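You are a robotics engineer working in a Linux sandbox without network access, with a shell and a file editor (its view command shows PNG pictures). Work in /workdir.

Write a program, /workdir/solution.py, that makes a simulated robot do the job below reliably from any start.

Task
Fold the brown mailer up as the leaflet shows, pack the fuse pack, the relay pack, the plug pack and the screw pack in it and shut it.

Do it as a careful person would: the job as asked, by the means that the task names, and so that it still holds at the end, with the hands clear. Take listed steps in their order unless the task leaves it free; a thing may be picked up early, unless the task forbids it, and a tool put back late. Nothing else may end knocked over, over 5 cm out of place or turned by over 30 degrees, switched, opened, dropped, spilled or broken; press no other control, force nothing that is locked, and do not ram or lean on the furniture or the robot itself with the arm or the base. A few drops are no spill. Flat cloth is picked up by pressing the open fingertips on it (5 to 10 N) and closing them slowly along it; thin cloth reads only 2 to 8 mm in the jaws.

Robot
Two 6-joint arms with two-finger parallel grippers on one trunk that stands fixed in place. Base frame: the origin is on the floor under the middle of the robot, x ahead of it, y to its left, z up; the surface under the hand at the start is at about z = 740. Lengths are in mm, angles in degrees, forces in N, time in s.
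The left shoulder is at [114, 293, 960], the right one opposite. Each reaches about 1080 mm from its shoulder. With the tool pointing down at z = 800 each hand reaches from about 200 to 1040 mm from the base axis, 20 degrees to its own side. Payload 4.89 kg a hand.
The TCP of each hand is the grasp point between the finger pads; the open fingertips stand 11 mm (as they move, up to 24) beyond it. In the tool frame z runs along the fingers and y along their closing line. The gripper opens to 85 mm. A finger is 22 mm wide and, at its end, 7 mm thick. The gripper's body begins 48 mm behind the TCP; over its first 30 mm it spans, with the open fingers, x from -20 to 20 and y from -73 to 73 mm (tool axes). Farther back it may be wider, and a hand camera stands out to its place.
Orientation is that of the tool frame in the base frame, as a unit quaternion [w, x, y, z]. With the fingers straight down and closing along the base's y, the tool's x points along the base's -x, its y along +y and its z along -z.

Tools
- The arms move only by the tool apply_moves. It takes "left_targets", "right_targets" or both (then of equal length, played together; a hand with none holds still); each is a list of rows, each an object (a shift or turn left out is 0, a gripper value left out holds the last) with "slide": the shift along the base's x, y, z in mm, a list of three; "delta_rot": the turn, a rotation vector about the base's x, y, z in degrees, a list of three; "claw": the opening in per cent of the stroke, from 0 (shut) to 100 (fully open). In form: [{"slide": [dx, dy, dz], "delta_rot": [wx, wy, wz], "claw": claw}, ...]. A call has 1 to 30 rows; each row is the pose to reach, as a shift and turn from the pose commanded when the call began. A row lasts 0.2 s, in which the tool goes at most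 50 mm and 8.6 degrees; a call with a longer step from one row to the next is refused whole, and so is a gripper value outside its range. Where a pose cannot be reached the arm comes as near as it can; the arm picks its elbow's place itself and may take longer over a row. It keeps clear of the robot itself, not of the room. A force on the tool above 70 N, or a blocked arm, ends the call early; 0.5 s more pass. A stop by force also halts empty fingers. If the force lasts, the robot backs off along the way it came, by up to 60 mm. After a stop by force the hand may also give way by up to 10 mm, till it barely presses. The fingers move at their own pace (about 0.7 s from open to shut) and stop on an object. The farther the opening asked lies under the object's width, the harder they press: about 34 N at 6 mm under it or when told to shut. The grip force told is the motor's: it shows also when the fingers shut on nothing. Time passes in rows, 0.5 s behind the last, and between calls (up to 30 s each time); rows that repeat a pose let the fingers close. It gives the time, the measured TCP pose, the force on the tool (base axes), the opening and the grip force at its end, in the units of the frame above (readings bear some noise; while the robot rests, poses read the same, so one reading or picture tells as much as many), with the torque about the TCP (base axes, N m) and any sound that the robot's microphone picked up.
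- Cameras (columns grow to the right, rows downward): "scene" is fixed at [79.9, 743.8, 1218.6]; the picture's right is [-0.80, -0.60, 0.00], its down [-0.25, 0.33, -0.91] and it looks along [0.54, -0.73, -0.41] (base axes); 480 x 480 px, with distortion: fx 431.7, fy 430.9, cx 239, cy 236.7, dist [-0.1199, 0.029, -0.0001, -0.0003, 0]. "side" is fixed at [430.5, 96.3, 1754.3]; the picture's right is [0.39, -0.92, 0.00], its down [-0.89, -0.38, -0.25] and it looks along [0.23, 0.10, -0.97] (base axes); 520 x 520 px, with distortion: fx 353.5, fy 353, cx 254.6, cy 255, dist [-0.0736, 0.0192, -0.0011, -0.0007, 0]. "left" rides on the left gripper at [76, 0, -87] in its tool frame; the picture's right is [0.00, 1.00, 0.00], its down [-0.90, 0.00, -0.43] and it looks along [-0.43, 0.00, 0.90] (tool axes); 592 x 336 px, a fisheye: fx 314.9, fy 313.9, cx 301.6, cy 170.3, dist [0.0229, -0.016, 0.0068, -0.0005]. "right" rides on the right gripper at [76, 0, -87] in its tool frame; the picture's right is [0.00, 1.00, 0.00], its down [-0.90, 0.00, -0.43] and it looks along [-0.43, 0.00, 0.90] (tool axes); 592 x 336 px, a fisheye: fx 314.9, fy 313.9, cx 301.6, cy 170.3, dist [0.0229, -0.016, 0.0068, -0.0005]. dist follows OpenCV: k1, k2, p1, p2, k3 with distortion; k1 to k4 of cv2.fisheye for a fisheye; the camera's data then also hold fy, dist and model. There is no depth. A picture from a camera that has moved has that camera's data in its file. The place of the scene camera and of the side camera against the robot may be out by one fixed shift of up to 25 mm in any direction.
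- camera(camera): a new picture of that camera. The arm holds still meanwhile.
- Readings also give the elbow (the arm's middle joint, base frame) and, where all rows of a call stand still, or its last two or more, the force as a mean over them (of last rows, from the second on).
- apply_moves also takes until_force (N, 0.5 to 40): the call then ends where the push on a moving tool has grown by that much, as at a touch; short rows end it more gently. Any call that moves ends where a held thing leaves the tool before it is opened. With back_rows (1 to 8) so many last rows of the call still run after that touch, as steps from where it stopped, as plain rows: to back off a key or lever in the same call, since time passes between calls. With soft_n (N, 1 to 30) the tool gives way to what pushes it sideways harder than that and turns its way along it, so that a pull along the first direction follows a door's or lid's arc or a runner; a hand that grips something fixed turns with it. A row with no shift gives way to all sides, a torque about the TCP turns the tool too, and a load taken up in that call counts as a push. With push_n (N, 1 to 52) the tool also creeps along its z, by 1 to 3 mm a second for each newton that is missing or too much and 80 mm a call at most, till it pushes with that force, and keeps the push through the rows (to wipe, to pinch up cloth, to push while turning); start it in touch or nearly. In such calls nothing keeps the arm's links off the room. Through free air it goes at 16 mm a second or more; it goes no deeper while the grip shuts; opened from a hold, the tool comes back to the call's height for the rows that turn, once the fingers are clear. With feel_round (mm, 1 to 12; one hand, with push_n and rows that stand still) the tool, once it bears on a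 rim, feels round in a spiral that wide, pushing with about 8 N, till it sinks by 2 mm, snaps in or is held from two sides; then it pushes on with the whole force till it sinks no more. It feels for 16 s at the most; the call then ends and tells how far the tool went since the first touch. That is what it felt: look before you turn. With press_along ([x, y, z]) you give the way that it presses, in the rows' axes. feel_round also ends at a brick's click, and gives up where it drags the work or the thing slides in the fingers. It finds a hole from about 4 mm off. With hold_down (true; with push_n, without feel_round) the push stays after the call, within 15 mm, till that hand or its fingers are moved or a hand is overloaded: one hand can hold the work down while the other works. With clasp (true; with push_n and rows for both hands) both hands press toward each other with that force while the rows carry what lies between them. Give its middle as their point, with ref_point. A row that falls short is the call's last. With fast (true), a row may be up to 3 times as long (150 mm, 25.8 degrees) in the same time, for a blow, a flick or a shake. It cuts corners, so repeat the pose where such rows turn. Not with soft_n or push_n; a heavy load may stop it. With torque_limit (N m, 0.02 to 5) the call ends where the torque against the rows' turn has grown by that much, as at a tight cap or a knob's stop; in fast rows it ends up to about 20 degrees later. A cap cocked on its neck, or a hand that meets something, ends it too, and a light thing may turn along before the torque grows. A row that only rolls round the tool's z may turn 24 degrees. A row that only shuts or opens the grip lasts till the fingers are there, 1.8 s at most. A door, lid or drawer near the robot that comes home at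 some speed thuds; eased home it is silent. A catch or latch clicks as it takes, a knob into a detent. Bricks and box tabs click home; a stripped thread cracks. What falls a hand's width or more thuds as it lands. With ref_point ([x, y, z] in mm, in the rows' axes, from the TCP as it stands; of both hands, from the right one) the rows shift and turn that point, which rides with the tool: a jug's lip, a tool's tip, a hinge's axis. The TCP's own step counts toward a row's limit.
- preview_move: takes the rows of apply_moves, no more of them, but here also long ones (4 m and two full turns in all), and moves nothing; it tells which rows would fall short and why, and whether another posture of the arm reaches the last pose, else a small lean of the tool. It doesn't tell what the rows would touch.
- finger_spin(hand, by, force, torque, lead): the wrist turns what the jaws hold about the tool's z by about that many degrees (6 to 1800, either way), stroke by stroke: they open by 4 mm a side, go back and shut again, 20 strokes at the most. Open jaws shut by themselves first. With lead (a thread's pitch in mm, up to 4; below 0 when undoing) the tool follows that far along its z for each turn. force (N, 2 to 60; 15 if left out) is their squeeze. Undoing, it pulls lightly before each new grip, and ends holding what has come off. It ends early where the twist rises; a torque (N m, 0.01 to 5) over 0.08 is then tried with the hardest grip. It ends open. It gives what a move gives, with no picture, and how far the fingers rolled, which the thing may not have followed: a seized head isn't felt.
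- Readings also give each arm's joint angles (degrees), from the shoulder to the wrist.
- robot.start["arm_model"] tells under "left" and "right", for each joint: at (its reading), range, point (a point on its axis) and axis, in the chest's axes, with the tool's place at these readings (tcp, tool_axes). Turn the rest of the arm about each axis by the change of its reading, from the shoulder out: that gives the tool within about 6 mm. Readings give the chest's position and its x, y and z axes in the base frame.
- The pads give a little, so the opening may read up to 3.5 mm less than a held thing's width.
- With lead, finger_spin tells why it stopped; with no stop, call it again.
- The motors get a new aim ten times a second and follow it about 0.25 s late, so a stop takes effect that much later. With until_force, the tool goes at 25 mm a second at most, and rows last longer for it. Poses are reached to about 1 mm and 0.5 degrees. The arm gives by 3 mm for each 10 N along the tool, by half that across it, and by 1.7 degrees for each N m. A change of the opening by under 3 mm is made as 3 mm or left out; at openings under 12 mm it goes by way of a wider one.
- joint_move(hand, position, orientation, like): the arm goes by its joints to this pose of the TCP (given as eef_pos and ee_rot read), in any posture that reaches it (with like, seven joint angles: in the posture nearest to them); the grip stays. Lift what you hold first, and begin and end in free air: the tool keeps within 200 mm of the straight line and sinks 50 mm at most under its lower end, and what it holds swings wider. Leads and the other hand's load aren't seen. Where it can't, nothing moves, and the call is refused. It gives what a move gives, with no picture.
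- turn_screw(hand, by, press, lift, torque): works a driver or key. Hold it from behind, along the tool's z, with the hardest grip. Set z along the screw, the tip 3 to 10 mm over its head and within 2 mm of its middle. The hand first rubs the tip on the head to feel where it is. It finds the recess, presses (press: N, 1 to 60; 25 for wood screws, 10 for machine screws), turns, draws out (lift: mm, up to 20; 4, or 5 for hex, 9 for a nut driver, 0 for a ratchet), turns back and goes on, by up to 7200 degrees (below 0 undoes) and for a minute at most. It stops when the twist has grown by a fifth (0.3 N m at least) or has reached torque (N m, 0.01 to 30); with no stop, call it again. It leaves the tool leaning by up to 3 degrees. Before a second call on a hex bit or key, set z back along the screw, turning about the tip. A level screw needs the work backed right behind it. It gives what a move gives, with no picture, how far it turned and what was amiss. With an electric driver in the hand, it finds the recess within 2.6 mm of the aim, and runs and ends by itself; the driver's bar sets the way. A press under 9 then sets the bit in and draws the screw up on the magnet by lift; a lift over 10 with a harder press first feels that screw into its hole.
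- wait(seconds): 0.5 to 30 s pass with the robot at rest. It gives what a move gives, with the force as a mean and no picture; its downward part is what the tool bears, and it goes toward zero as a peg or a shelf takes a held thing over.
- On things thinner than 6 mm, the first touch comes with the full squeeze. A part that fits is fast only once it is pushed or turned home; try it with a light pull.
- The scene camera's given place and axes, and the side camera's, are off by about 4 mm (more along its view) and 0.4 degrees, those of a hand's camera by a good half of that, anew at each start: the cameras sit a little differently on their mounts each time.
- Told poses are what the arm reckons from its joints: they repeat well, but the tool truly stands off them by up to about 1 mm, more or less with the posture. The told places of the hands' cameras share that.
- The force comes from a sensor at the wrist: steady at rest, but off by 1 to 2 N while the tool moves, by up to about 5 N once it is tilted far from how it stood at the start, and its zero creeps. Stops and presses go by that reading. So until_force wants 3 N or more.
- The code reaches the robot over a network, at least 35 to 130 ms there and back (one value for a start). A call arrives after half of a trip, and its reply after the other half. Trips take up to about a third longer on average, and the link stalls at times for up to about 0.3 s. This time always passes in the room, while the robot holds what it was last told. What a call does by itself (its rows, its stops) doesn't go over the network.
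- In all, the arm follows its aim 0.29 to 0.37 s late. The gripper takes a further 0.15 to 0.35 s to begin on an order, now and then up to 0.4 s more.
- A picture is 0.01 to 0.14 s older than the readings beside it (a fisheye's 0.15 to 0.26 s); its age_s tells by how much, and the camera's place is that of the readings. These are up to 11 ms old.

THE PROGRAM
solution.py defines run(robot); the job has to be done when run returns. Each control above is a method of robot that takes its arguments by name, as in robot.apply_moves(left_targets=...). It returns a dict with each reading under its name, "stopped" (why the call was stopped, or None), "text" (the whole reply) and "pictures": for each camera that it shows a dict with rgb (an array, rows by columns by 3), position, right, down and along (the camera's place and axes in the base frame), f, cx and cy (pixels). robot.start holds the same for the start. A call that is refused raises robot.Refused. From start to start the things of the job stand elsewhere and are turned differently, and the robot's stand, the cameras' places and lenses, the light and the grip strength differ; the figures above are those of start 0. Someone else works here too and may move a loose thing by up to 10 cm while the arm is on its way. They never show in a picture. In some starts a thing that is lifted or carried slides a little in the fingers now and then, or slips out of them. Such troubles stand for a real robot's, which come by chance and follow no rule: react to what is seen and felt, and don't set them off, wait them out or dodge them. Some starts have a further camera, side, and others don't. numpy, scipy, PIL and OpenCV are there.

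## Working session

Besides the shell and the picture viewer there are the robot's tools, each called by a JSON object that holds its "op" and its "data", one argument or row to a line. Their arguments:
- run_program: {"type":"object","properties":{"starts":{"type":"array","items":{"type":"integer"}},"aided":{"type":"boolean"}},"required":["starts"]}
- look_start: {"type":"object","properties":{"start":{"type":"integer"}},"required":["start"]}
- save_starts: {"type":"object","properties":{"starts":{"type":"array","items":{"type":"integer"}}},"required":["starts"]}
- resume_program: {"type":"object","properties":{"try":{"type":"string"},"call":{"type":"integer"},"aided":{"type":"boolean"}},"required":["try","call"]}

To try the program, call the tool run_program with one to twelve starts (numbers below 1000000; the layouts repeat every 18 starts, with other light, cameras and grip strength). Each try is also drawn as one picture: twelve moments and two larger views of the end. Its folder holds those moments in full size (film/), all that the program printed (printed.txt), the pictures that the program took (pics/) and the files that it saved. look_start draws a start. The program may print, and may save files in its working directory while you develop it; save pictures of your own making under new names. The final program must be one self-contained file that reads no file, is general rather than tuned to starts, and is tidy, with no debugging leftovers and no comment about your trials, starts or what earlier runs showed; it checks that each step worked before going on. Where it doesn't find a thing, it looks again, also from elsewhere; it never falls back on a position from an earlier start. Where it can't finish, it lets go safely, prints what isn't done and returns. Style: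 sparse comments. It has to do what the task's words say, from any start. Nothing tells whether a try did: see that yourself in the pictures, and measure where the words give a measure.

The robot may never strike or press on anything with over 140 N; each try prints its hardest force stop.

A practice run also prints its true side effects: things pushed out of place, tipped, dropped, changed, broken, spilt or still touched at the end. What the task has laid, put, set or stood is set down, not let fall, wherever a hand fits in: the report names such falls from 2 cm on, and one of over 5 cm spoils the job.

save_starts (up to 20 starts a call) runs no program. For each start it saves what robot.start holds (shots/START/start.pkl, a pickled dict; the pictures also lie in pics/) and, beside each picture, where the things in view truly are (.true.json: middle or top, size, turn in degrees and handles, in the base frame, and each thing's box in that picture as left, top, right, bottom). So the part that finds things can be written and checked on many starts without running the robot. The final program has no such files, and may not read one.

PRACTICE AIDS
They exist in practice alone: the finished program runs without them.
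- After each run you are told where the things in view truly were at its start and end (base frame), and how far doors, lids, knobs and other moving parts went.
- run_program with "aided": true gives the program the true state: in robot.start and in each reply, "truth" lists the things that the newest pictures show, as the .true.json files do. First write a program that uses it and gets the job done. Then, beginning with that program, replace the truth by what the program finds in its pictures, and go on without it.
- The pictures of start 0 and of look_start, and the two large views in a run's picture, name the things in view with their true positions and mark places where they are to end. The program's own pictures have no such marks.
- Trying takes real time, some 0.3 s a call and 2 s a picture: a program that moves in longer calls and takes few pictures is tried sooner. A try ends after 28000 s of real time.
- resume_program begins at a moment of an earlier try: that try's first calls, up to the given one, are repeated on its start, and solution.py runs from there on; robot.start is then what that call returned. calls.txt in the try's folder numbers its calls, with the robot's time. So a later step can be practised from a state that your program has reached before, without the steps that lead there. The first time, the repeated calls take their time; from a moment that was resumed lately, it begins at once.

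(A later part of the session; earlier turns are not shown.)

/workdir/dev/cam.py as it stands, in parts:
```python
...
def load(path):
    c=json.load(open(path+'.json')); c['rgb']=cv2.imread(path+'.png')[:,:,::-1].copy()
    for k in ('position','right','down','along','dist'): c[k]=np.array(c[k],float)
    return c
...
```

```bash
cd /workdir; cat dev/fold.py dev/seq.py; cat dev/mock.py dev/o4.py dev/o3.py
```

```text
PRESS = 6.0

def steps(a, b, most):
    return np.linspace(a, b, int(np.ceil(abs(b - a) / most)) + 1)

class Folder:
    def __init__(s, robot):
        s.A = Arms(robot)
        s.B = None

    def note(s, tag, cam=None):
        rep(s.A, s.B, tag, cam)

    def above(s, pose, z):
        return shifted(pose, V(0, 0, max(0, s.B.o[2] + z - pose[0][2])))

    def down_to(s, pose):
        return [shifted(pose, UP * 25), shifted(pose, UP * 1)]

    def hold(s, h, force=24):
        s.A.go(h, push_n=force, hold_down=True, hold=3, press_along=[0, 0, -1])

    def let_go(s, h):
        A = s.A
        A.sync(h)
        A.go(h, A.p[h] + UP * 28, None, A.gap(h) + 5 if A.gap(h) > 5 else None)
        A.sync(h)

    def touch(s, h, way, reach):
        A = s.A
        A.go(h, A.p[h] + way * reach, until_force=5, step=2.5)
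        return bool(A.last['stopped'])

    def scoop(s, h, E, length, turn=0, gap=40, lead=-1, roll=8):
        """Lift a free edge with one finger's corner until the other finger gets below it."""
        A = s.A
        first = scoop_pose(E, length, 0, lead, 5 * lead, 0, gap=gap, turn=turn)
        inward = E.M[:, 1]
        A.move(**{h: [shifted(first, UP * 4 - inward * 6)]}, hold=1)
        s.touch(h, -UP, 7)
        floor = A.p[h][2] - first[0][2]
        s.note(f'table {floor:.1f}')
        rest = A.force(h) @ inward
        rise = UP * (max(floor, -1.2) + .4)
        for give in (2.2, 4, 6, 8):
            A.move(**{h: [shifted(first, rise + inward * give)]}, step=5, hold=2)
            push = rest - A.force(h) @ inward
            if push > 2.5: break
        s.note(f'edge {give} {push:.1f}')
        E = Frame(E.o + inward * (give - push / 2.7) + rise, E.yaw)
        depth = (gap + 12) * sin(roll)
        a = np.degrees(np.arcsin(depth / length))
        pose = lambda k, finger, yaw, d=0: scoop_pose(E, length - 2, a * k, finger, yaw * lead, -roll * k * lead, d, gap, turn)
        A.move(**{h: [pose(0, lead, 5)] + [pose(k, lead, 5) for k in (.25, .5, .75, 1)] + [pose(1, lead, 2.5), pose(1, lead, 0), pose(1, -lead, -2, depth), pose(1, -lead, -4, depth)]})
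        s.note('scooped')
        return E, a, depth

    def reached(s, h, hinge, flat, upright):
        """The angle to which the fingertips, as measured, have pushed a panel."""
        A, B = s.A, s.B
        k = (A.tips(h) + corners(A.gap(h)) @ A.rot(h).T - B.P(hinge)) @ B.M
        x, y = k @ flat, k @ upright
        return np.degrees(np.arctan2(y, x) % (2 * np.pi) + np.arcsin(MID / np.hypot(x, y))).max()

    def overbend(s, h, pose, start, goal, press, seconds, crease):
        """Bend a crease far past square and dwell there: it then keeps about 0.6 of the bend."""
        way = [shifted(pose(a), press * np.interp(a, [goal - 25, goal], [0, 1])) for a in steps(start, goal, 8)[1:]]
        s.A.move(**{h: way}, hold=int(seconds * 5))
        got = s.reached(h, *crease)
        s.note(f'got {got:.0f}')
        return got

    def break_back_crease(s):
        """Hold the back wall flat and lift the floor: the lid's crease then carries no load."""
        A, B = s.A, s.B
        E = Frame(B.P(0, WALL_V, 0), B.yaw)
        length = WALL_V + LID_V
        grip = press_pose(B, 0, 94, lean(-22, -36, -90))
        start = shifted(scoop_pose(E, length, 0, -1, -5, 0), -E.M[:, 1] * 6)
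        A.move(left=[s.above(grip, 120)] + s.down_to(grip), right=[s.above(start, 120), s.above(start, 30)])
        s.hold('left')
        s.note('held')
        E, a0, depth = s.scoop('right', E, length, roll=14)
        pose = lambda a: scoop_pose(E, length - 2, a, 1, 4, 14, depth)
        A.move(right=[pose(t) for t in np.r_[steps(a0, 45, 3)[1:], steps(45, 111, 7)[1:]]], hold=20)
        s.note('up')
        A.move(right=[pose(t) for t in steps(111, 60, 10)[1:]])
        s.note('eased')
        R = lean(-20, 0, -90)
        side = lambda a: at(B, against(V(-180, WALL_V - 54 * cos(a), CARD + 54 * sin(a)), V(0, sin(a), cos(a)), R, 60), R, 60)
        s.let_go('left')
        A.move(left=[shifted(side(75), UP * 50 + B.M[:, 1] * 40)])
        s.note('free')
        A.move(left=[side(a) for a in steps(75, 0, 6)], right=[pose(max(a - 15, a0 + 1)) for a in steps(75, 0, 6)])
        s.note('rocked')
        A.go('right', A.p['right'] - B.M[:, 1] * 15 + UP * 5)
        s.note('down')

    def set_back_wall(s):
        A, B = s.A, s.B
        s.hold('left', 40)
        pose = lambda a: back_wall_pose(B, a)
        entry = pose(46)
        beside = shifted(entry, B.M @ V(100, 0, 4))
        A.move(right=[at(B, (40, -135, 70), lean(15), 0), at(B, (195, -20, 70), lean(30)), at(B, (195, 70, 55), lean(45, -20)), beside, entry])
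        s.note('entry')
        s.overbend('right', pose, 46, 160, -UP * 11, 10, (V(0, WALL_V, MID), V(0, 1, 0), UP))
        A.move(right=[pose(a) for a in steps(160, 84, 10)])
        s.note('eased')
        A.move(right=[pose(78), shifted(pose(78), B.M @ V(8, 4, 28)), shifted(pose(78), B.M @ V(110, 0, 32))])
        s.note('back done')
        push = lambda a: wall_pose(B, 1, a, 72, Rz(-15) @ lean(55, 15), True, 42)
        A.move(right=[shifted(push(120), B.M @ V(110, 0, 25))] + [push(a) for a in (120, 105, 98, 93, 89, 89, 110)])
        s.note('squared')

    def set_front_wall(s):
        A, B = s.A, s.B
        E = Frame(B.P(-44, -WALL_V, 0), B.yaw)
        start = shifted(scoop_pose(E, HEIGHT, 0, -1, -5, 0), -E.M[:, 1] * 6)
        grip = press_pose(B, -76, 27, lean(-45, 12))
        s.let_go('left')
        A.move(left=[press_pose(B, -165, -10, lean(-45, 12), z=30), press_pose(B, -100, 15, lean(-45, 12), z=14), shifted(grip, UP * 8), shifted(grip, UP)],
               right=[at(B, (55, -30, 50), lean(45, 20), 40), s.above(start, 60), s.above(start, 30)])
        s.hold('left', 40)
        s.note('held')
        E, a0, depth = s.scoop('right', E, HEIGHT, roll=8)
        def pose(a):
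            k = np.interp(a, [40, 95], [0, 1])
            return scoop_pose(E, HEIGHT - np.interp(a, [15, 45, 90], [2, 1, 0]), a, 1, 4 * (1 - k), 8 + 4 * k, depth + 3 * k, 40 * (1 - k), x=26 - 10 * k, front=np.interp(a, [100, 135], [0, 13]))
        A.move(right=[pose(a) for a in steps(a0, 95, 5)[1:]])
        s.note('up')
        s.overbend('right', pose, 95, 160, -UP * 6, 10, (V(0, -WALL_V, MID), V(0, -1, 0), UP))
        push = lambda a: wall_pose(B, -1, a, 20, lean(15), True, 50)
        over = lambda pose: s.above(pose, 96)
        A.move(right=[pose(t) for t in steps(160, 80, 10)] + [over(pose(80)), over(push(112))] + [push(a) for a in (112, 100, 95, 90, 90, 100)] + [over(push(100)), at(B, (90, -110, 90), lean(30))])
        s.note('front done')

    def hold_floor(s, side):
        A, B, h = s.A, s.B, HAND[side]
        grip = press_pose(B, 45 * side, -3, lean(0, 6, 45 * side))
        A.move(**{h: [at(B, (165 * side, -60, 90), lean(20 * side, 8, 45 * side), 0), at(B, (45 * side, -22, 80), lean(0, 9, 45 * side)), at(B, (45 * side, -7, 35), lean(0, 6, 45 * side)), shifted(grip, UP)]})
        s.hold(h)
        s.note('held')

    def set_ears(s, side):
        A, B, h = s.A, s.B, HAND[side]
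        for w in (-1, 1):
            pose = lambda a: ear_pose(B, side, w, a, EAR_U, *((29, 11, 45, 0) if w < 0 else (30, 16, 51, 10)))
            entry = shifted(pose(-62), B.M @ V(0, 6 * w, 0))
            A.move(**{h: [back_off(entry, 90), entry] + [pose(a) for a in steps(-62, 90, 12)]})
            s.note('ear 90')
            s.overbend(h, pose, 90, 146, V(0, 0, 0), 5, (V(side * EAR_U, w * WALL_V, 0), V(side, 0, 0), V(0, -w, 0)))
            A.move(**{h: [pose(a) for a in steps(146, 70, 12)[1:]] + [back_off(pose(70), 90)]})
            s.note('ear done')

    def square_walls(s, side):
        """Folding the ears pushes the walls out; leaning walls would lift the ears into the side wall's way."""
        A, B, h = s.A, s.B, HAND[side]
        back = lambda a: back_wall_pose(B, a, side)
        front = lambda a: wall_pose(B, -1, a, 66 * side, lean(45 * side, 15), False)
        beside = lambda pose: shifted(pose, B.M @ V(110 * side, 0, 30))
        for pose in (back, front):
            A.move(**{h: [beside(pose(72))] + [pose(a) for a in (72, 80, 86, 92, 92, 72)] + [beside(pose(72))]})
            s.note('squared')

    def raise_side(s, side):
        A, B, h = s.A, s.B, HAND[side]
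        E = Frame(B.P(side * SIDE_U, 0, 0), B.yaw + 90 * side)
        length = TAB_U - 1 - SIDE_U
        start = shifted(scoop_pose(E, length, 0, side, 5 * side, 0, gap=46), -E.M[:, 1] * 6)
        A.move(**{h: [s.above(start, 100), s.above(start, 50)]})
        E, a0, depth = s.scoop(h, E, length, gap=46, lead=side, roll=12)
        pose = lambda a: scoop_pose(E, length - np.interp(a, [15, 45], [2, 1.5]), a, -side, -4 * side, -12 * side, depth, 46)
        A.move(**{h: [pose(t) for t in steps(a0, 80, 5)[1:]]}, hold=15)
        s.note(f'side')
        A.move(**{h: [pose(t) for t in steps(80, 36, 12)[1:]] + [shifted(pose(36), -E.M[:, 1] * 25)]})
        s.note('eased')

    def roll_side(s, side):
        A, B, h = s.A, s.B, HAND[side]
        pose = lambda *k: roll_pose(B, side, *k)
        entry = pose(32, 0, 0)
        A.move(**{h: [back_off(entry, 60), entry]})
        s.note('entry')
        A.move(**{h: [pose(*k, 0) for k in ((50, 2), (60, 5), (70, 8), (80, 11), (90, 15), (90, 30), (90, 42))]})
        s.note('up')
        A.move(**{h: [pose(90, 42 + gap / 5, gap) for gap in steps(0, 56, 9)[1:]]}, hold=2)
        s.note('opened')
        for a, b in ((52, 130), (130, 150), (150, 162), (162, 168), (168, 174), (174, 180)):
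            A.move(**{h: [pose(90, k) for k in steps(a, b, 10 if b < 160 else 3)[1:]]}, hold=1)
            s.note(f'bend {b}')
        for z in (6, 12, 18):
            A.move(**{h: [shifted(pose(90, 180), -UP * z)]}, step=3, hold=1)
            s.note(f'drag {z}')

    def seat_side(s, side):
        A, B, h = s.A, s.B, HAND[side]
        over = lambda z, gap: at(B, (side * 89.5, -16, z), lean(0, 3), gap)
        A.sync(h)
        A.go(h, gap=24)
        A.move(**{h: [over(74, 24)] + [over(74, 0)] * 3 + [over(65, 0)]})
        s.note('over')
        s.hold(h, 22)
        s.note('seated')

    def pinch_wall(s, side):
        A, B, h = s.A, s.B, HAND[side]
        over = lambda z, gap: at(B, (side * 89.9, -16, z), lean(0, 3), gap)
        A.move(**{h: [over(76, 26)] * 2 + [over(32, 26)]})
        A.go(h, gap=0)
        s.note('pinched')

    def unpinch(s, side):
        A, B, h = s.A, s.B, HAND[side]
        A.go(h, gap=26)
        A.sync(h)
        A.go(h, A.p[h] + UP * 50)

    def hold_wall(s, side, force=40):
        A, B, h = s.A, s.B, HAND[side]
        grip = press_pose(B, side * 94, -16, lean(25 * side), z=HEIGHT + CARD)
        A.move(**{h: [shifted(grip, UP * 20 + B.M[:, 0] * side * 10), shifted(grip, UP * 2)]})
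        s.hold(h, force)
        s.note('held')

    def set_wing(s, side):
        A, B, h = s.A, s.B, HAND[side]
        pose = lambda a: ear_pose(B, side, 1, a, WING_U, 38, 112, 58, 6)
        entry = pose(-25)
        A.move(**{h: [at(B, (side * 175, -20, 130), lean(50 * side)), back_off(entry, 45), entry] + [pose(a) for a in steps(-25, 90, 12)]})
        s.note('wing 90')
        s.overbend(h, pose, 90, 160, V(0, 0, 0), 8, (V(side * WING_U, WALL_V, 0), V(side, 0, 0), V(0, -1, 0)))
        A.move(**{h: [pose(a) for a in steps(160, 76, 12)[1:]] + [back_off(pose(76), 50)]})
        s.note('wing done')

    def break_flap(s, side):
        A, B, h = s.A, s.B, HAND[side]
        pose = lambda flap, gap, depth=30: flap_pinch_pose(B, side, flap, gap, depth, 20 * side)
        A.move(**{h: [at(B, (side * 150, 0, 225), lean(20 * side, 0, 45 * side), 30), pose(0, 30, -20), pose(0, 30)]})
        A.go(h, gap=0)
        s.note('pinched')
        A.move(**{h: [pose(f, 0) for f in steps(0, 78, 8)[1:]]}, hold=15)
        s.note('bent')
        A.move(**{h: [pose(f, 0) for f in steps(78, 45, 8)[1:]]})
        A.go(h, gap=30)
        A.move(**{h: [pose(45, 30, -15)]})
        s.note('flap done')

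    def shut_lid(s, side):
        A, B, h = s.A, s.B, HAND[side]
        u = 10 * side
        pose = lambda *k: corner_pose(B, side, *k, u)
        entry = pose(0, 35)
        A.move(**{h: [at(B, (u, 0, 235), lean(0, 10, 90 * side), entry[2]), shifted(entry, UP * 25), entry]})
        s.note('entry')
        for a, b in ((35, 75), (75, 112)):
            A.move(**{h: [pose(0, f) for f in steps(a, b, 7)[1:]]}, hold=2)
            s.note(f'flap {b}')
        for a, b in ((0, 25), (25, 50), (50, 65)):
            A.move(**{h: [pose(t, 112) for t in steps(a, b, 6)[1:]]}, hold=1)
            s.note(f'lid {b}')
        A.move(**{h: [lid_pose(B, side, 65 + 3 * k, 41 + 25 * k, u) for k in steps(0, 1, .2)[1:]]}, hold=1)
        s.note('opened')
        A.move(**{h: [lid_pose(B, side, t, 66, u, np.interp(t, [68, 90], [70, 80])) for t in steps(68, 91, 4)[1:]]}, hold=10)
        s.note('down')
        A.move(**{h: [shifted(lid_pose(B, side, 90, 66, u, 80), UP * z) for z in (3, 8, 15, 25, 40)]}, hold=10)
        s.note('lifted')
def sequence(J, frame, first=0, last=99):
    A = J.A
    def out():
        B = J.B
        J.let_go('left')
        A.move(left=[at(B, (-120, 0, 50), lean(-45, 10), 0), at(B, (-180, -70, 80), lean(-40), 0)]); J.note('out')
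    def out2():
        B = J.B
        J.let_go('right')
        A.move(right=[at(B, (45, -22, 80), lean(0, 9, 45), 0), at(B, (165, -60, 90), lean(20, 8, 45), 0)]); J.note('out')
    def off(h):
        J.let_go(h); J.note('off')
    todo = [J.set_back_wall, J.set_front_wall, lambda: J.set_ears(1), lambda: J.hold_floor(1), out, lambda: J.set_ears(-1), lambda: J.square_walls(-1), lambda: J.raise_side(-1), lambda: J.roll_side(-1),
            lambda: J.seat_side(-1), lambda: off('left'), lambda: J.pinch_wall(-1), out2, lambda: J.raise_side(1), lambda: J.roll_side(1), lambda: J.seat_side(1),
            lambda: off('right'), lambda: J.set_wing(1), lambda: J.hold_wall(1), lambda: J.unpinch(-1), lambda: J.set_wing(-1), lambda: J.break_flap(-1), lambda: J.shut_lid(-1)]
    for f in todo[first:last]: f(); frame()
import sys
def m2q(R):
    q = Rotation.from_matrix(R).as_quat(); return [q[3], q[0], q[1], q[2]]
class Mock:
    def __init__(s, n=3):
        s.start = pickle.load(open(f'/workdir/shots/{n}/start.pkl', 'rb')); s.st = dict(s.start); s.path = []; s.qs = {}; s.t = 0
        s.cmd = {h: [np.array(s.st[h + '_eef_pos']), Rotation.from_quat(np.roll(s.st[h + '_ee_rot'], -1)).as_matrix(), 85.2] for h in HANDS}
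    def reply(s, stopped=None):
        r = dict(s.st, stopped=stopped, text='', t=s.t)
        for h, (p, R, g) in s.cmd.items():
            r[h + '_eef_pos'] = list(p); r[h + '_ee_rot'] = m2q(R); r[h + '_finger_gap'] = g
        return r
    def apply_moves(s, left_targets=None, right_targets=None, **kw):
        base = {h: list(v) for h, v in s.cmd.items()}
        rows = dict(left=left_targets, right=right_targets); n = len(left_targets or right_targets)
        if 'until_force' in kw: n = max(1, int(n * .6))
        for i in range(n):
            for h in HANDS:
                if rows[h]:
                    w = rows[h][i]
                    s.cmd[h] = [base[h][0] + w['slide'], turned(w['delta_rot']) @ base[h][1], w['claw'] * .852 if 'claw' in w else s.cmd[h][2]]
            s.path.append({h: tuple(v) for h, v in s.cmd.items()})
        s.t += .2 * n + .7
        return s.reply('touch' if 'until_force' in kw else None)
    def wait(s, seconds): s.t += seconds; return s.reply()
    def flush(s, tag, B, ang=None, lim=8, skip=()):
        el = {h: 999 for h in HANDS}; q5 = {h: [] for h in HANDS}; q7 = {h: [] for h in HANDS}; q6 = {h: [] for h in HANDS}; aa = g = 999; low = 999; cl = {}; err = 0; prev = None; em = 0
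        for k, w in enumerate(s.path):
            key = [np.r_[w[h][0], w[h][1].ravel()].round(2).tolist() for h in HANDS]
            if key == prev: continue
            out = []
            for i, h in enumerate(HANDS):
                s.qs[h], e = ik(h, w[h][0], w[h][1], s.qs.get(h)); q = s.qs[h]; err = max(err, e); out.append(arm(h, q))
                el[h] = min(el[h], q[3]); em = max(em, q[3]); q5[h].append(q[4]); q6[h].append(q[5]); q7[h].append(q[6]); low = min(low, (out[-1][:, 2] - out[-1][:, 3]).min() - 740)
                if ang is not None and (prev is None or key[i] != prev[i]):
                    for n, v in clear(B, w[h], ang, lim).items():
                        n = h[0] + '.' + n.replace('+', '').replace('-', '')
                        if not any(re.search(x, n) for x in skip): cl[n] = min(cl.get(n, 99), v)
            prev = key
            aa = min(aa, (np.linalg.norm(out[0][:, None, :3] - out[1][None, :, :3], axis=-1) - out[0][:, None, 3] - out[1][None, :, 3]).min())
            if np.linalg.norm(w['left'][0] - w['right'][0]) < 260 and k % 2 == 0: g = min(g, gg(B, w['left'], w['right'])[0])
        rng = lambda v: f'{min(v):.0f}..{max(v):.0f}' if v else ''
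        if s.path: print(f"{s.t:.0f}s {tag}: el {el['left']:.0f}/{el['right']:.0f}<{em:.0f} q5 {rng(q5['left'])}/{rng(q5['right'])} q6 {rng(q6['left'])}/{rng(q6['right'])} q7 {rng(q7['left'])}/{rng(q7['right'])} aa {aa:.0f} gg {g} low {low:.0f}", f'ERR {err:.0f}' if err > .5 else '', fmt(cl))
        s.path = []
def log(*a): print(*a)
STATE = {}
def rep(A, B, tag, cam=None):
    step = sys._getframe(2).f_code.co_name
    st = STATE.get((step, tag), (None,))
    A.r.flush(step + ' ' + tag, B, st[0], skip=st[1:])
def rep(A,B,tag,cam=None): A.r.flush(tag,B)
for yaw in (-90, -135, -185, -45, 5):
    r=Mock(); A=Arms(r); B=Frame([690,-10,740],yaw); B=Frame(B.P(-PIVOT),yaw)
    A.move({h:[notch_pose(B,s,120,30)] for s,h in HAND.items()}); r.flush('', B) if 0 else r.path.clear()
    A.move({h:[notch_pose(B,s,1)] for s,h in HAND.items()}); r.flush(f'yaw {yaw}',B)
r=Mock(); A=Arms(r); B=Frame([635,-10,740],-90)
for (ahead, out), distance, turn, tilt in CLOSE_SURVEY+WIDER_SURVEY:
    x,y=(635,-10) if ahead<100 else (0,0)
    A.move({h: [eye_pose((x + ahead, y + s * out, 740), distance, s * turn, tilt)] for h, s in zip(HANDS, (1, -1))}); print(A.p['left']); r.flush('v',B)
up = dict(back=95, bearL=-27, bearR=-27); up2 = dict(up, front=95, fearL=-40, fearR=-40); up3 = dict(up2, fearR=85, bearR=85, front=91); up4 = dict(up3, fearL=85, bearL=85, back=91)
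STATE = {('set_back_wall', 'entry'): (dict(back=52), 'r.(pad|back):floor', 'inner'), ('set_back_wall', 'back done'): (up, ), ('set_front_wall', 'held'): (up, '(pad|back):floor', 'inner'),
 ('set_front_wall', 'front done'): (up2, 'pad|back:'), ('hold_floor', 'held'): (up3, ':floor'), ('sequence', 'out'): (up3, ':floor'), ('set_ears', 'ear 90'): (dict(back=91, front=91), ':floor', 'ear'),
 ('raise_side', 'side'): (up4, 'outer|top|inner'), ('roll_side', 'up'): (up4, 'outer|top|inner'),('roll_side', 'bend 90'): (up4, 'outer|top|inner'),('roll_side', 'bend 165'): (up4, 'outer|top|inner'),}
box = dict(back=89, front=89, **{k + x: 90 for k in ('fear', 'bear', 'outer', 'top', 'inner') for x in 'LR'}); box2 = dict(box, wingL=95, wingR=95)
STATE.update({('out', 'out'): (up3, ':floor'), ('out2', 'out'): (up4, ':floor'), ('seat_side', 'over'): (box, 'pad|back:'), ('hold_wall', 'held'): (dict(box, wingR=92), 'pad|back:'), ('set_wing', 'wing 90'): (box, '(pad|back):(wing|top|outer|inner)'), ('set_wing', 'wing done'): (dict(box, wingL=160, wingR=160), '(pad|back):(wing|top|outer|inner)'),
 ('break_flap', 'pinched'): (box2, 'pad:flap'), ('break_flap', 'bent'): (box2, 'flap'), ('shut_lid', 'entry'): (dict(box2, flap=50),), ('shut_lid', 'lid 65'): (dict(box2, flap=112, lid=50), ':lid|:flap'), ('shut_lid', 'down'): (dict(box2, flap=90, lid=90), ':lid|:flap')})
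STATE.update({('set_back_wall', 'squared'): (dict(up, back=91), '(pad|back):back', 'inner'), ('square_walls', 'squared'): (up4, '(pad|back):(back|front|floor)'), ('set_front_wall', 'held'): (dict(up, back=91), '(pad|back):floor', 'inner'), ('set_front_wall', 'front done'): (dict(up2, back=91), 'pad|back:')})
for o in ([640, 0, 740],):
    r = Mock(); J = Folder(r); A = J.A; J.B = B = Frame(o, -90)
    J.break_back_crease(); sequence(J, lambda: 0)
```

```bash
cd /workdir; cat dev/geo.py dev/tv.py; cat dev_old/base.py | sed -n 60,200p
```

```text
np.set_printoptions(precision=1, suppress=True, linewidth=200)
import pickle
from scipy.spatial import cKDTree
def _box(x, y, z, d=3):
    ax = [np.linspace(a, b, max(2, int(abs(b - a) / d) + 1)) for a, b in (x, y, z)]
    G = np.stack(np.meshgrid(*ax, indexing='ij'), -1)
    m = np.zeros(G.shape[:3], bool); m[[0, -1]] = 1; m[:, [0, -1]] = 1; m[:, :, [0, -1]] = 1
    return G[m]
def _bar(a, b, r, hx):
    a, b = np.array(a), np.array(b); out = []
    for t in np.linspace(0, 1, int(np.linalg.norm(b - a) / 4) + 2):
        c = a + (b - a) * t
        for k in range(8):
            for x in (-hx, 0, hx): out.append([x, c[0] + r * np.cos(k * np.pi / 4), c[1] + r * np.sin(k * np.pi / 4)])
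    return np.array(out)
def _cyl(r, z0, z1):
    return np.array([[r * np.cos(a), r * np.sin(a), z] for z in np.arange(z0, z1, 6) for a in np.linspace(0, 6.28, 36)])
_G = {}
def gripper(gap):
    gap = round(gap)
    if gap in _G: return _G[gap]
    t = tip_len(gap); h = gap / 2; P = {}
    k = np.interp(gap, [0, 40, 85], [56, 61, 62]), np.interp(gap, [0, 40, 85], [-61, -72, -86])
    for s, n in ((1, '+'), (-1, '-')):
        m = V(1, s, 1)
        P['pad' + n] = _box((-11, 11), (h, h + 6.5), (t - 37.5, t), 2) * m
        P['back' + n] = _box((-10, 10), (h + 6.5, h + 12), (t - 38, t - 6), 2.5) * m
        P['link' + n] = np.vstack([_bar((h + 8, t - 43), (h + 25, t - 49), 6, 14.5), _bar((h + 25, t - 49), k, 6, 12), _bar(k, (31, -84), 6, 12), _bar((h + 7.5, t - 45), (13, -78), 6, 19.5)]) * m
    P['body'] = np.vstack([_box((-19, 19), (-22, 22), (-75, -48)), _box((-19, 19), (-42, 42), (-100, -72), 5), _cyl(40, -200, -99), _cyl(45, -290, -200)])
    P['cam'] = np.vstack([_box((70, 99), (-14, 14), (-111, -82), 4), _box((38, 75), (-5, 5), (-120, -100), 5)])
    P['plug'] = _box((-60, -36), (-14, 14), (-110, -80), 4)
    _G[gap] = P
    return P
def cloud(B, pose):
    p, R, g = pose
    return {k: (v @ R.T + p - B.o) @ B.M for k, v in gripper(g).items()}
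def _pd(P, name, T):
    R, t = T; q = (P - t) @ R; poly = np.array(DIE[name][3], float)
    a, b = poly, np.roll(poly, -1, 0); d = b - a
    w = q[:, None, :2] - a; s = np.clip((w * d).sum(-1) / (d * d).sum(-1), 0, 1)
    e = np.linalg.norm(w - s[..., None] * d, axis=-1).min(1)
    cr = ((a[:, 1] > q[:, None, 1]) != (b[:, 1] > q[:, None, 1])) & (q[:, None, 0] < a[:, 0] + (q[:, None, 1] - a[:, 1]) * d[:, 0] / (d[:, 1] + 1e-12))
    e[cr.sum(1) % 2 == 1] = 0
    return np.hypot(e, np.maximum(abs(q[:, 2] - MID) - MID, 0))
def clear(B, pose, ang, lim=10, skip=()):
    T = placements(ang); out = {}
    for k, P in cloud(B, pose).items():
        if P[:, 2].min() < lim and not k.startswith(('pad', 'back')): out[k + ':table'] = P[:, 2].min()
        for n in DIE:
            if n in skip: continue
            poly = np.c_[np.array(DIE[n][3], float), np.full(len(DIE[n][3]), MID)] @ T[n][0].T + T[n][1]
            m = np.all((P > poly.min(0) - lim - 2) & (P < poly.max(0) + lim + 2), 1)
            if m.any():
                d = _pd(P[m], n, T[n]).min()
                if d < lim: out[k + ':' + n] = d
    return out
def fmt(d): return ' '.join(f'{k}={v:.0f}' for k, v in sorted(d.items(), key=lambda x: x[1]))
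def gg(B, a, b):
    A_, B_ = cloud(B, a), cloud(B, b); best = (1e9, '')
    for k, P in A_.items():
        t = cKDTree(P)
        for l, Q in B_.items(): best = min(best, (round(t.query(Q)[0].min()), k + ':' + l))
    return best
AM = pickle.load(open('/workdir/shots/0/start.pkl', 'rb'))['arm_model']
def fk(h, q):
    m = AM[h]; R, t = np.eye(3), V(0, 0, 960); pts = []; axes = []
    for i in range(7):
        c, a = np.array(m['point'][i]), np.array(m['axis'][i]); pts.append(R @ c + t); axes.append(R @ a)
        Ri = turned(a * (q[i] - m['at'][i])); t = R @ (c - Ri @ c) + t; R = R @ Ri
    return R @ np.array(m['tcp']) + t, R @ np.array(m['tool_axes']).T, np.array(pts), np.array(axes)
def ik(h, p, R, q=None):
    q = np.array(AM[h]['at'] if q is None else q, float)
    for _ in range(200):
        p1, R1, pts, ax = fk(h, q); e = np.r_[p - p1, np.radians(turn_of(R @ R1.T)) * 300]
        if np.abs(e).max() < .05: break
        J = np.vstack([np.cross(ax, p1 - pts).T, ax.T * 300]); e *= min(1, 40 / np.abs(e).max())
        q += np.degrees(np.linalg.solve(J.T @ J + 25 * np.eye(7), J.T @ e))
    return q, np.abs(e).max()
def arm(h, q):
    p, R, pts, ax = fk(h, q); out = []
    def seg(a, b, r): out.extend(np.r_[a + (b - a) * t, r] for t in np.linspace(0, 1, 10))
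    w1 = pts[4] + ax[4] * ((pts[5] - pts[4]) @ ax[4]); e = unit(w1 - pts[4]); wc = p - R[:, 2] * 242
    seg(pts[4] - e * 30, w1, 45); seg(w1 - unit(wc - w1) * 20, wc, 43); seg(wc - R[:, 2] * 20, wc + R[:, 2] * 60, 43)
    el = pts[3] + ax[4] * ((pts[4] - pts[3]) @ ax[4]); seg(pts[4], el, 45); seg(el, pts[3], 62)
    return np.array(out)
def arms(a, b, qs):
    out = []
    for h, pose in zip(HANDS, (a, b)):
        qs[h], e = ik(h, pose[0], pose[1], qs.get(h)); out.append(arm(h, qs[h]))
    d = np.linalg.norm(out[0][:, None, :3] - out[1][None, :, :3], axis=-1) - out[0][:, None, 3] - out[1][None, :, 3]
    return f"aa={d.min():.0f} low={[int((o[:, 2] - o[:, 3]).min() - 740) for o in out]} qL={qs['left'][4:].round()} qR={qs['right'][4:].round()}"
import json, glob, time
def loadpic(path):
    c = json.load(open(path + '.json')); c['rgb'] = cv2.imread(path + '.png')[:, :, ::-1].copy(); return c
CAMAX = np.array([[0, 1, 0], [-.9026, 0, -.4305], [-.4305, 0, .9026]]).T
def hand_of(c):
    R = np.column_stack([c['right'], c['down'], c['along']]) @ CAMAX.T
    return np.array(c['position']) - R @ EYE, R
def things(n):
    T = {}
    for f in glob.glob(f'/workdir/shots/{n}/pics/*.true.json'):
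        for t in json.load(open(f))['things']: T[t['name']] = t
    return T
def survey_views(n, fix):
    out = []
    for f in sorted(glob.glob(f'/workdir/runs/036_start{n}/pics/*_[lr]*.png'))[2:]:
        c = loadpic(f[:-4]); h = f[:-4].split('_')[-1]
        out.append(View(c, h, {h: (*hand_of(c), 85)}, fix[h]))
    return out
def draw(v, B, angles, sc=1):
    im = cv2.resize(v.rgb.astype(np.uint8)[:, :, ::-1].copy(), None, fx=sc, fy=sc)
    im[cv2.resize((~v.seen).astype(np.uint8), None, fx=sc, fy=sc) > 0] //= 2
    for p in v.project(rim(B, angles)[0]): cv2.circle(im, tuple(((p + .5) * sc - .5).round().astype(int)), 0, (255, 0, 0), -1)
    i, face, across, at, _ = edge_matches(v, B, angles, 3)
    for p in at: cv2.circle(im, tuple(((p + .5) * sc - .5).round().astype(int)), 1, (0, 0, 255), -1)
    return im
            s.last = s.r.apply_moves(**args, **kw); s.n += 1
            for h in ways: s.p[h], s.R[h] = poses[h][k:k + 30][-1][:2]
            for h in ways:
                if not s.last['stopped'] and 'push_n' not in kw and np.linalg.norm(s.pos(h) - s.p[h]) > 22:
                    log('SHORT', s.n, h, s.pos(h) - s.p[h], s.last[h + '_joint angles']); raise SystemExit
            if s.last['stopped'] or 'push_n' in kw:
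                for h in ways: s.sync(h)
            if s.last['stopped'] and 'until_force' not in kw: log('STOP', s.n, s.last['stopped'])
            if 'held thing left' in (s.last['stopped'] or '') and not carrying:
                row = k + int(re.search(r'row (\d+)', s.last['stopped']).group(1)) - 1
                return s.move(step=50, astep=8.5, **{h: poses[h][row:] for h in ways}, **kw)
            if s.last['stopped']: break
        return s.last
    def go(s, h, p=None, R=None, gap=None, **kw):
        return s.move(**{h: [(p, R, gap)]}, **kw)

class Frame:
    def __init__(s, o, yaw): s.o = np.array(o, float); s.yaw = yaw; s.M = Rz(yaw)
    def P(s, *p): return s.o + s.M @ (V(*p) if len(p) == 3 else np.asarray(p[0], float))
    def inv(s, p): return s.M.T @ (np.asarray(p, float) - s.o)
    def R(s, z, x=None, y=None):
        z = unit(z)
        if x is None: x = np.cross(y, z)
        x = unit(np.asarray(x, float) - z * (z @ x))
        return s.M @ np.column_stack([x, np.cross(z, x), z])
    def pose(s, tip, R, gap=0, off=(0, 0, 0)):
        return (s.P(tip) - R @ (V(0, 0, tip_len(gap)) + off), R, gap)

SHORT = {'front wall': 'F', 'back wall': 'B', 'lid': 'lid', 'tuck flap': 'tuck'}
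def short(n):
    n = n[13:]
    return SHORT.get(n) or ''.join(w[0] for w in n.split()).upper()
def truth(A, cam=None):
    if cam: A.n += 1; A.last = dict(A.last, truth=A.r.camera(camera=cam).get('truth'))
    return {t['name']: t for t in A.last.get('truth') or []}
def true_frame(A, cam=None):
    m = truth(A, cam)['brown mailer']
    return Frame([m['centre'][0], m['centre'][1], 740], m['yaw'])
SEEN = {}
def rep(A, B, tag, cam=None):
    T = truth(A, cam)
    s = ' '.join(f"{short(n)}={t['now']:.0f}" for n, t in sorted(T.items()) if 'now' in t and abs(t['now'] - SEEN.get(n, 0)) >= 1.5 and not SEEN.update({n: t['now']}))
    m = T.get('brown mailer')
    if m: s += f" | box {B.inv(m['centre'])} {m['yaw'] - B.yaw:.0f} t{m['tilt']}"
    for h in HANDS:
        tip = A.pos(h) + q2m(A.last[h + '_ee_rot'])[:, 2] * tip_len(min(A.gap(h), 85.2))
        if np.abs(tip - SEEN.get(h, 0)).max() > 1.5: SEEN[h] = tip; s += f" | {h[0]} {B.inv(tip)} F{B.M.T @ A.force(h)} g{A.gap(h):.0f}"
    extra = [l for l in A.last['text'].split('\n') if not l.startswith(('left', 'right', 'chest', 't:', 'stops so far', 'taken'))]
    extra = [e.replace('the commanded pose now lies on the row', '#').split('#')[0].replace('the force on the tool changed by as much as was asked', 'touch') for e in extra]
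    s = s.replace('| box [0. 0. 2.] 0 t0 ', '').replace('| box [0. 0. 1.] 0 t0 ', '')
    log(f"[{A.n} {A.last['t']:.0f}s]", tag, s, *extra)
def log(*a):
    with open('log.txt', 'a') as f: print(*a, file=f)
```

View /workdir/start0/pics/000_side.png

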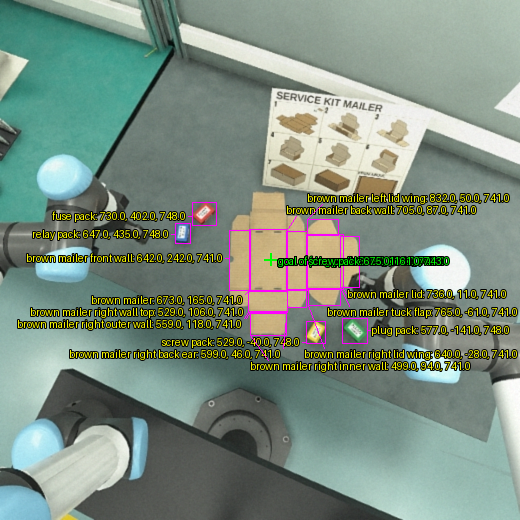

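```bash
cd /workdir; ls runs | tail -40 | tr '\n' ' '; ls pics | head; ls runs/036_start9 runs/036_start9/pics; cat runs/036_start9/printed.txt | head -30; cat dev/e5.py; cat solution.py | tail -22
```

```text
002_start0 003_start3 004_start3 005_start3 006_start3 007_start3 008_start3 009_start3 010_start3 011_start3 012_start3 013_start3 014_start3 015_start3 016_start3 017_start3 018_start3 019_start3 020_start3 021_start3 022_start3 023_start3 024_start3 025_start3 026_start3 027_start3 028_start3 029_start3 030_start3 031_start3 032_start3 033_start3 034_start3 035_start3 036_start0 036_start11 036_start12 036_start16 036_start2 036_start9 runs/036_start9:
calls.txt
film
film.png
pics
printed.txt
solution.py

runs/036_start9/pics:
000_left.json
000_left.png
000_right.json
000_right.png
000_scene.json
000_scene.png
000_side.json
000_side.png
002_left.json
002_left.png
003_right.json
003_right.png
005_left.json
005_left.png
006_right.json
006_right.png
009_left.json
009_left.png
010_right.json
010_right.png
def run(robot):
    A = Arms(robot)
    def shoot(f):
        A.move(**{h: [f(s)] for h, s in (('left', 1), ('right', -1))}, step=45, astep=8.5)
        for h in HANDS: robot.camera(camera=h)
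    shoot(lambda s: eye_pose((560, 250 * s, 740), 520, 0, 5))
    shoot(lambda s: eye_pose((720, 270 * s, 740), 470, 75 * s, 12))
    shoot(lambda s: eye_pose((720, 100 * s, 740), 430, -75 * s, -10))

def lid_pose(B, s, lid, gap, u=0, r=70):
    """The rear fingertip on the lid."""
    along, out = lid_frame(lid)
    R = lean(0, np.interp(lid, [65, 90], [30, 8]), 90 * s)
    pad = LID_HINGE + V(u, 0, 0) + along * r + out * MID
    return at(B, pad + s * R[:, 1] * gap / 2, R, gap)

EYE = V(76, 0, -87)

def eye_pose(target, distance, turn=0, tilt=0, gap=85):
    """The hand camera at a distance from a point that shows clear of the fingers."""
    R = Rz(turn) @ Ry(tilt) @ DOWN
    return (np.asarray(target, float) - R @ (EYE + distance * V(-sin(16), 0, cos(16))), R, gap)
def run(robot):
    A = Arms(robot)
    def shoot(f):
        A.move(**{h: [f(s)] for h, s in (('left', 1), ('right', -1))}, step=45, astep=8.5)
        for h in HANDS: robot.camera(camera=h)
    shoot(lambda s: eye_pose((560, 250 * s, 740), 520, 0, 5))
    shoot(lambda s: eye_pose((720, 270 * s, 740), 470, 75 * s, 12))
    shoot(lambda s: eye_pose((720, 100 * s, 740), 430, -75 * s, -10))
```

```bash
cd /workdir; python3 - <<'E'
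import json,glob
for n in range(18):
    T={}
    for f in glob.glob(f'shots/{n}/pics/*.true.json'):
        for t in json.load(open(f))['things']: T[t['name']]=t
    m=T['brown mailer']
    print(n,m['centre'],m['yaw'],' '.join(f"{k[:5]}{T[k]['centre'][:2]}" for k in T if 'pack' in k and 'goal' not in k))
print([k for k in T])
print([ (k,v) for k,v in T.items() if 'goal' in k])
E
```

```text
0 [673.0, 165.0, 741.0] -158.0 fuse [730.0, 402.0] relay[647.0, 435.0] plug [577.0, -141.0] screw[529.0, -40.0]
1 [616.0, 5.0, 741.0] -178.0 fuse [524.0, 243.0] relay[605.0, 209.0] plug [595.0, -318.0] screw[591.0, -455.0]
2 [701.0, 125.0, 741.0] 72.0 fuse [581.0, 393.0] relay[884.0, 254.0] plug [648.0, -163.0] screw[786.0, -308.0]
3 [625.0, -15.0, 741.0] -94.0 fuse [843.0, 255.0] relay[616.0, 426.0] plug [555.0, -277.0] screw[650.0, -330.0]
4 [662.0, 66.0, 741.0] -97.0 fuse [841.0, 418.0] relay[913.0, 209.0] plug [801.0, -347.0] screw[813.0, -182.0]
5 [555.0, 29.0, 741.0] -102.0 fuse [754.0, 226.0] relay[556.0, 334.0] plug [646.0, -271.0] screw[726.0, -318.0]
6 [784.0, -13.0, 741.0] 58.0 fuse [624.0, 381.0] relay[823.0, 240.0] plug [652.0, -387.0] screw[713.0, -273.0]
7 [672.0, -105.0, 741.0] -101.0 fuse [725.0, 246.0] relay[617.0, 216.0] plug [683.0, -497.0] screw[924.0, -302.0]
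8 [721.0, -82.0, 741.0] -112.0 fuse [921.0, 130.0] relay[594.0, 290.0] plug [743.0, -308.0] screw[684.0, -434.0]
9 [563.0, 103.0, 741.0] -113.0 fuse [601.0, 422.0] relay[730.0, 314.0] plug [602.0, -226.0] screw[627.0, -142.0]
10 [602.0, 111.0, 741.0] -55.0 fuse [535.0, 393.0] relay[716.0, 461.0] plug [553.0, -189.0] screw[690.0, -242.0]
11 [496.0, -71.0, 741.0] -98.0 fuse [501.0, 215.0] relay[730.0, 155.0] plug [553.0, -350.0] screw[736.0, -233.0]
12 [821.0, -45.0, 741.0] 108.0 fuse [706.0, 236.0] relay[686.0, 317.0] plug [874.0, -356.0] screw[683.0, -304.0]
13 [734.0, -22.0, 741.0] -99.0 fuse [741.0, 449.0] relay[629.0, 275.0] plug [644.0, -278.0] screw[981.0, -196.0]
14 [595.0, -6.0, 741.0] -69.0 fuse [473.0, 277.0] relay[524.0, 370.0] plug [467.0, -149.0] screw[638.0, -314.0]
15 [582.0, -37.0, 741.0] -95.0 fuse [725.0, 245.0] relay[742.0, 168.0] plug [636.0, -408.0] screw[736.0, -233.0]
16 [812.0, -57.0, 741.0] 74.0 fuse [550.0, 203.0] relay[824.0, 231.0] plug [594.0, -241.0] screw[628.0, -437.0]
17 [696.0, 132.0, 741.0] 0.0 fuse [708.0, 526.0] relay[886.0, 366.0] plug [673.0, -192.0] screw[803.0, -197.0]
['brown mailer', 'fuse pack', 'brown mailer inside', 'relay pack', 'plug pack', 'screw pack', 'brown mailer tuck flap', 'brown mailer lid', 'brown mailer left lid wing', 'brown mailer back wall', 'brown mailer left back ear', 'brown mailer right lid wing', 'brown mailer right back ear', 'brown mailer left outer wall', 'brown mailer left wall top', 'brown mailer left inner wall']
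[]
```

```bash
cd /workdir; python3 - <<'E'
import cv2,glob
for f in sorted(glob.glob('runs/036_start0/pics/*.png')): print(f)
im=cv2.imread('start0/pics/000_side.png')[80:210,255:440]
a=cv2.resize(im,None,fx=5,fy=5,interpolation=cv2.INTER_CUBIC)
cv2.imwrite('/tmp/a.png',a)
E
cat start0/pics/000_side.true.json 2>/dev/null | head -50; cat shots/0/pics/000_side.true.json | python3 -c "
import json,sys
for t in json.load(sys.stdin)['things']: print(t)" | cut -c1-260
```

```text
runs/036_start0/pics/000_left.png
runs/036_start0/pics/000_right.png
runs/036_start0/pics/000_scene.png
runs/036_start0/pics/000_side.png
runs/036_start0/pics/002_left.png
runs/036_start0/pics/003_right.png
runs/036_start0/pics/005_left.png
runs/036_start0/pics/006_right.png
runs/036_start0/pics/009_left.png
runs/036_start0/pics/010_right.png
{'name': 'brown mailer', 'centre': [673.0, 165.0, 741.0], 'size': [186.0, 108.0, 3.0], 'yaw': -158.0, 'tilt': 0, 'foot_top_z': [740.0, 743.0], 'box': [249, 229, 287, 291]}
{'name': 'fuse pack', 'centre': [730.0, 402.0, 748.0], 'size': [60.0, 40.0, 17.0], 'yaw': -20.0, 'tilt': 0, 'foot_top_z': [740.0, 757.0], 'box': [192, 202, 216, 225]}
{'name': 'brown mailer inside', 'top': [675.0, 161.0, 743.0], 'size': [142.0, 81.0], 'yaw': -158.0}
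{'name': 'relay pack', 'centre': [647.0, 435.0, 748.0], 'size': [56.0, 36.0, 17.0], 'yaw': 19.0, 'tilt': 0, 'foot_top_z': [740.0, 757.0], 'box': [175, 223, 190, 243]}
{'name': 'plug pack', 'centre': [577.0, -141.0, 748.0], 'size': [58.0, 38.0, 17.0], 'yaw': -113.0, 'tilt': 0, 'foot_top_z': [740.0, 757.0], 'box': [342, 318, 367, 343]}
{'name': 'screw pack', 'centre': [529.0, -40.0, 748.0], 'size': [52.0, 34.0, 17.0], 'yaw': 171.0, 'tilt': 0, 'foot_top_z': [740.0, 757.0], 'box': [306, 321, 325, 343]}
{'name': 'brown mailer right lid wing', 'centre': [640.0, -28.0, 741.0], 'handles': [[625.0, -46.0, 741.0]], 'moves': 'turns', 'axis': [-0.38, 0.93, 0.0], 'pivot': [659.0, -18.0, 741.0], 'now': 0.0, 'shut_open': [90.0, 0.0], 'box': [308, 288, 340, 305]}
{'name': 'brown mailer tuck flap', 'centre': [765.0, -61.0, 741.0], 'handles': [[772.0, -78.0, 741.0]], 'moves': 'turns', 'axis': [-0.93, -0.38, 0.0], 'pivot': [756.0, -37.0, 741.0], 'now': -0.0, 'shut_open': [90.0, 0.0], 'box': [340, 236, 359, 287]}
{'name': 'brown mailer right back ear', 'centre': [599.0, 46.0, 741.0], 'handles': [[581.0, 42.0, 741.0]], 'moves': 'turns', 'axis': [-0.38, 0.93, 0.0], 'pivot': [622.0, 53.0, 741.0], 'now': 0.0, 'shut_open': [90.0, 0.0], 'box': [287, 289, 306, 307]}
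{'name': 'brown mailer lid', 'centre': [736.0, 11.0, 741.0], 'moves': 'turns', 'axis': [-0.93, -0.38, 0.0], 'pivot': [716.0, 60.0, 741.0], 'now': -0.0, 'shut_open': [90.0, 0.0], 'box': [306, 234, 343, 289]}
{'name': 'brown mailer back wall', 'centre': [705.0, 87.0, 741.0], 'moves': 'turns', 'axis': [-0.93, -0.38, 0.0], 'pivot': [694.0, 115.0, 741.0], 'now': -0.0, 'shut_open': [90.0, 0.0], 'box': [286, 231, 307, 290]}
{'name': 'brown mailer right wall top', 'centre': [529.0, 106.0, 741.0], 'moves': 'turns', 'axis': [-0.38, 0.93, 0.0], 'pivot': [532.0, 107.0, 741.0], 'now': 0.0, 'shut_open': [90.0, 0.0], 'box': [250, 311, 286, 313]}
{'name': 'brown mailer right outer wall', 'centre': [559.0, 118.0, 741.0], 'moves': 'turns', 'axis': [-0.38, 0.93, 0.0], 'pivot': [587.0, 129.0, 741.0], 'now': -0.0, 'shut_open': [90.0, 0.0], 'box': [248, 290, 287, 312]}
{'name': 'brown mailer right inner wall', 'centre': [499.0, 94.0, 741.0], 'handles': [[479.0, 86.0, 741.0]], 'moves': 'turns', 'axis': [-0.38, 0.93, 0.0], 'pivot': [526.0, 105.0, 741.0], 'now': 0.0, 'shut_open': [90.0, 0.0], 'box': [250, 313, 286, 335]}
{'name': 'brown mailer front wall', 'centre': [642.0, 242.0, 741.0], 'moves': 'turns', 'axis': [0.93, 0.38, 0.0], 'pivot': [653.0, 215.0, 741.0], 'now': 0.0, 'shut_open': [90.0, 0.0], 'box': [229, 230, 250, 290]}
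{'name': 'brown mailer left lid wing', 'centre': [832.0, 50.0, 741.0], 'handles': [[855.0, 48.0, 741.0]], 'moves': 'turns', 'axis': [0.38, -0.93, 0.0], 'pivot': [811.0, 44.0, 741.0], 'now': 0.0, 'shut_open': [90.0, 0.0], 'box': [307, 219, 338, 235]}
```

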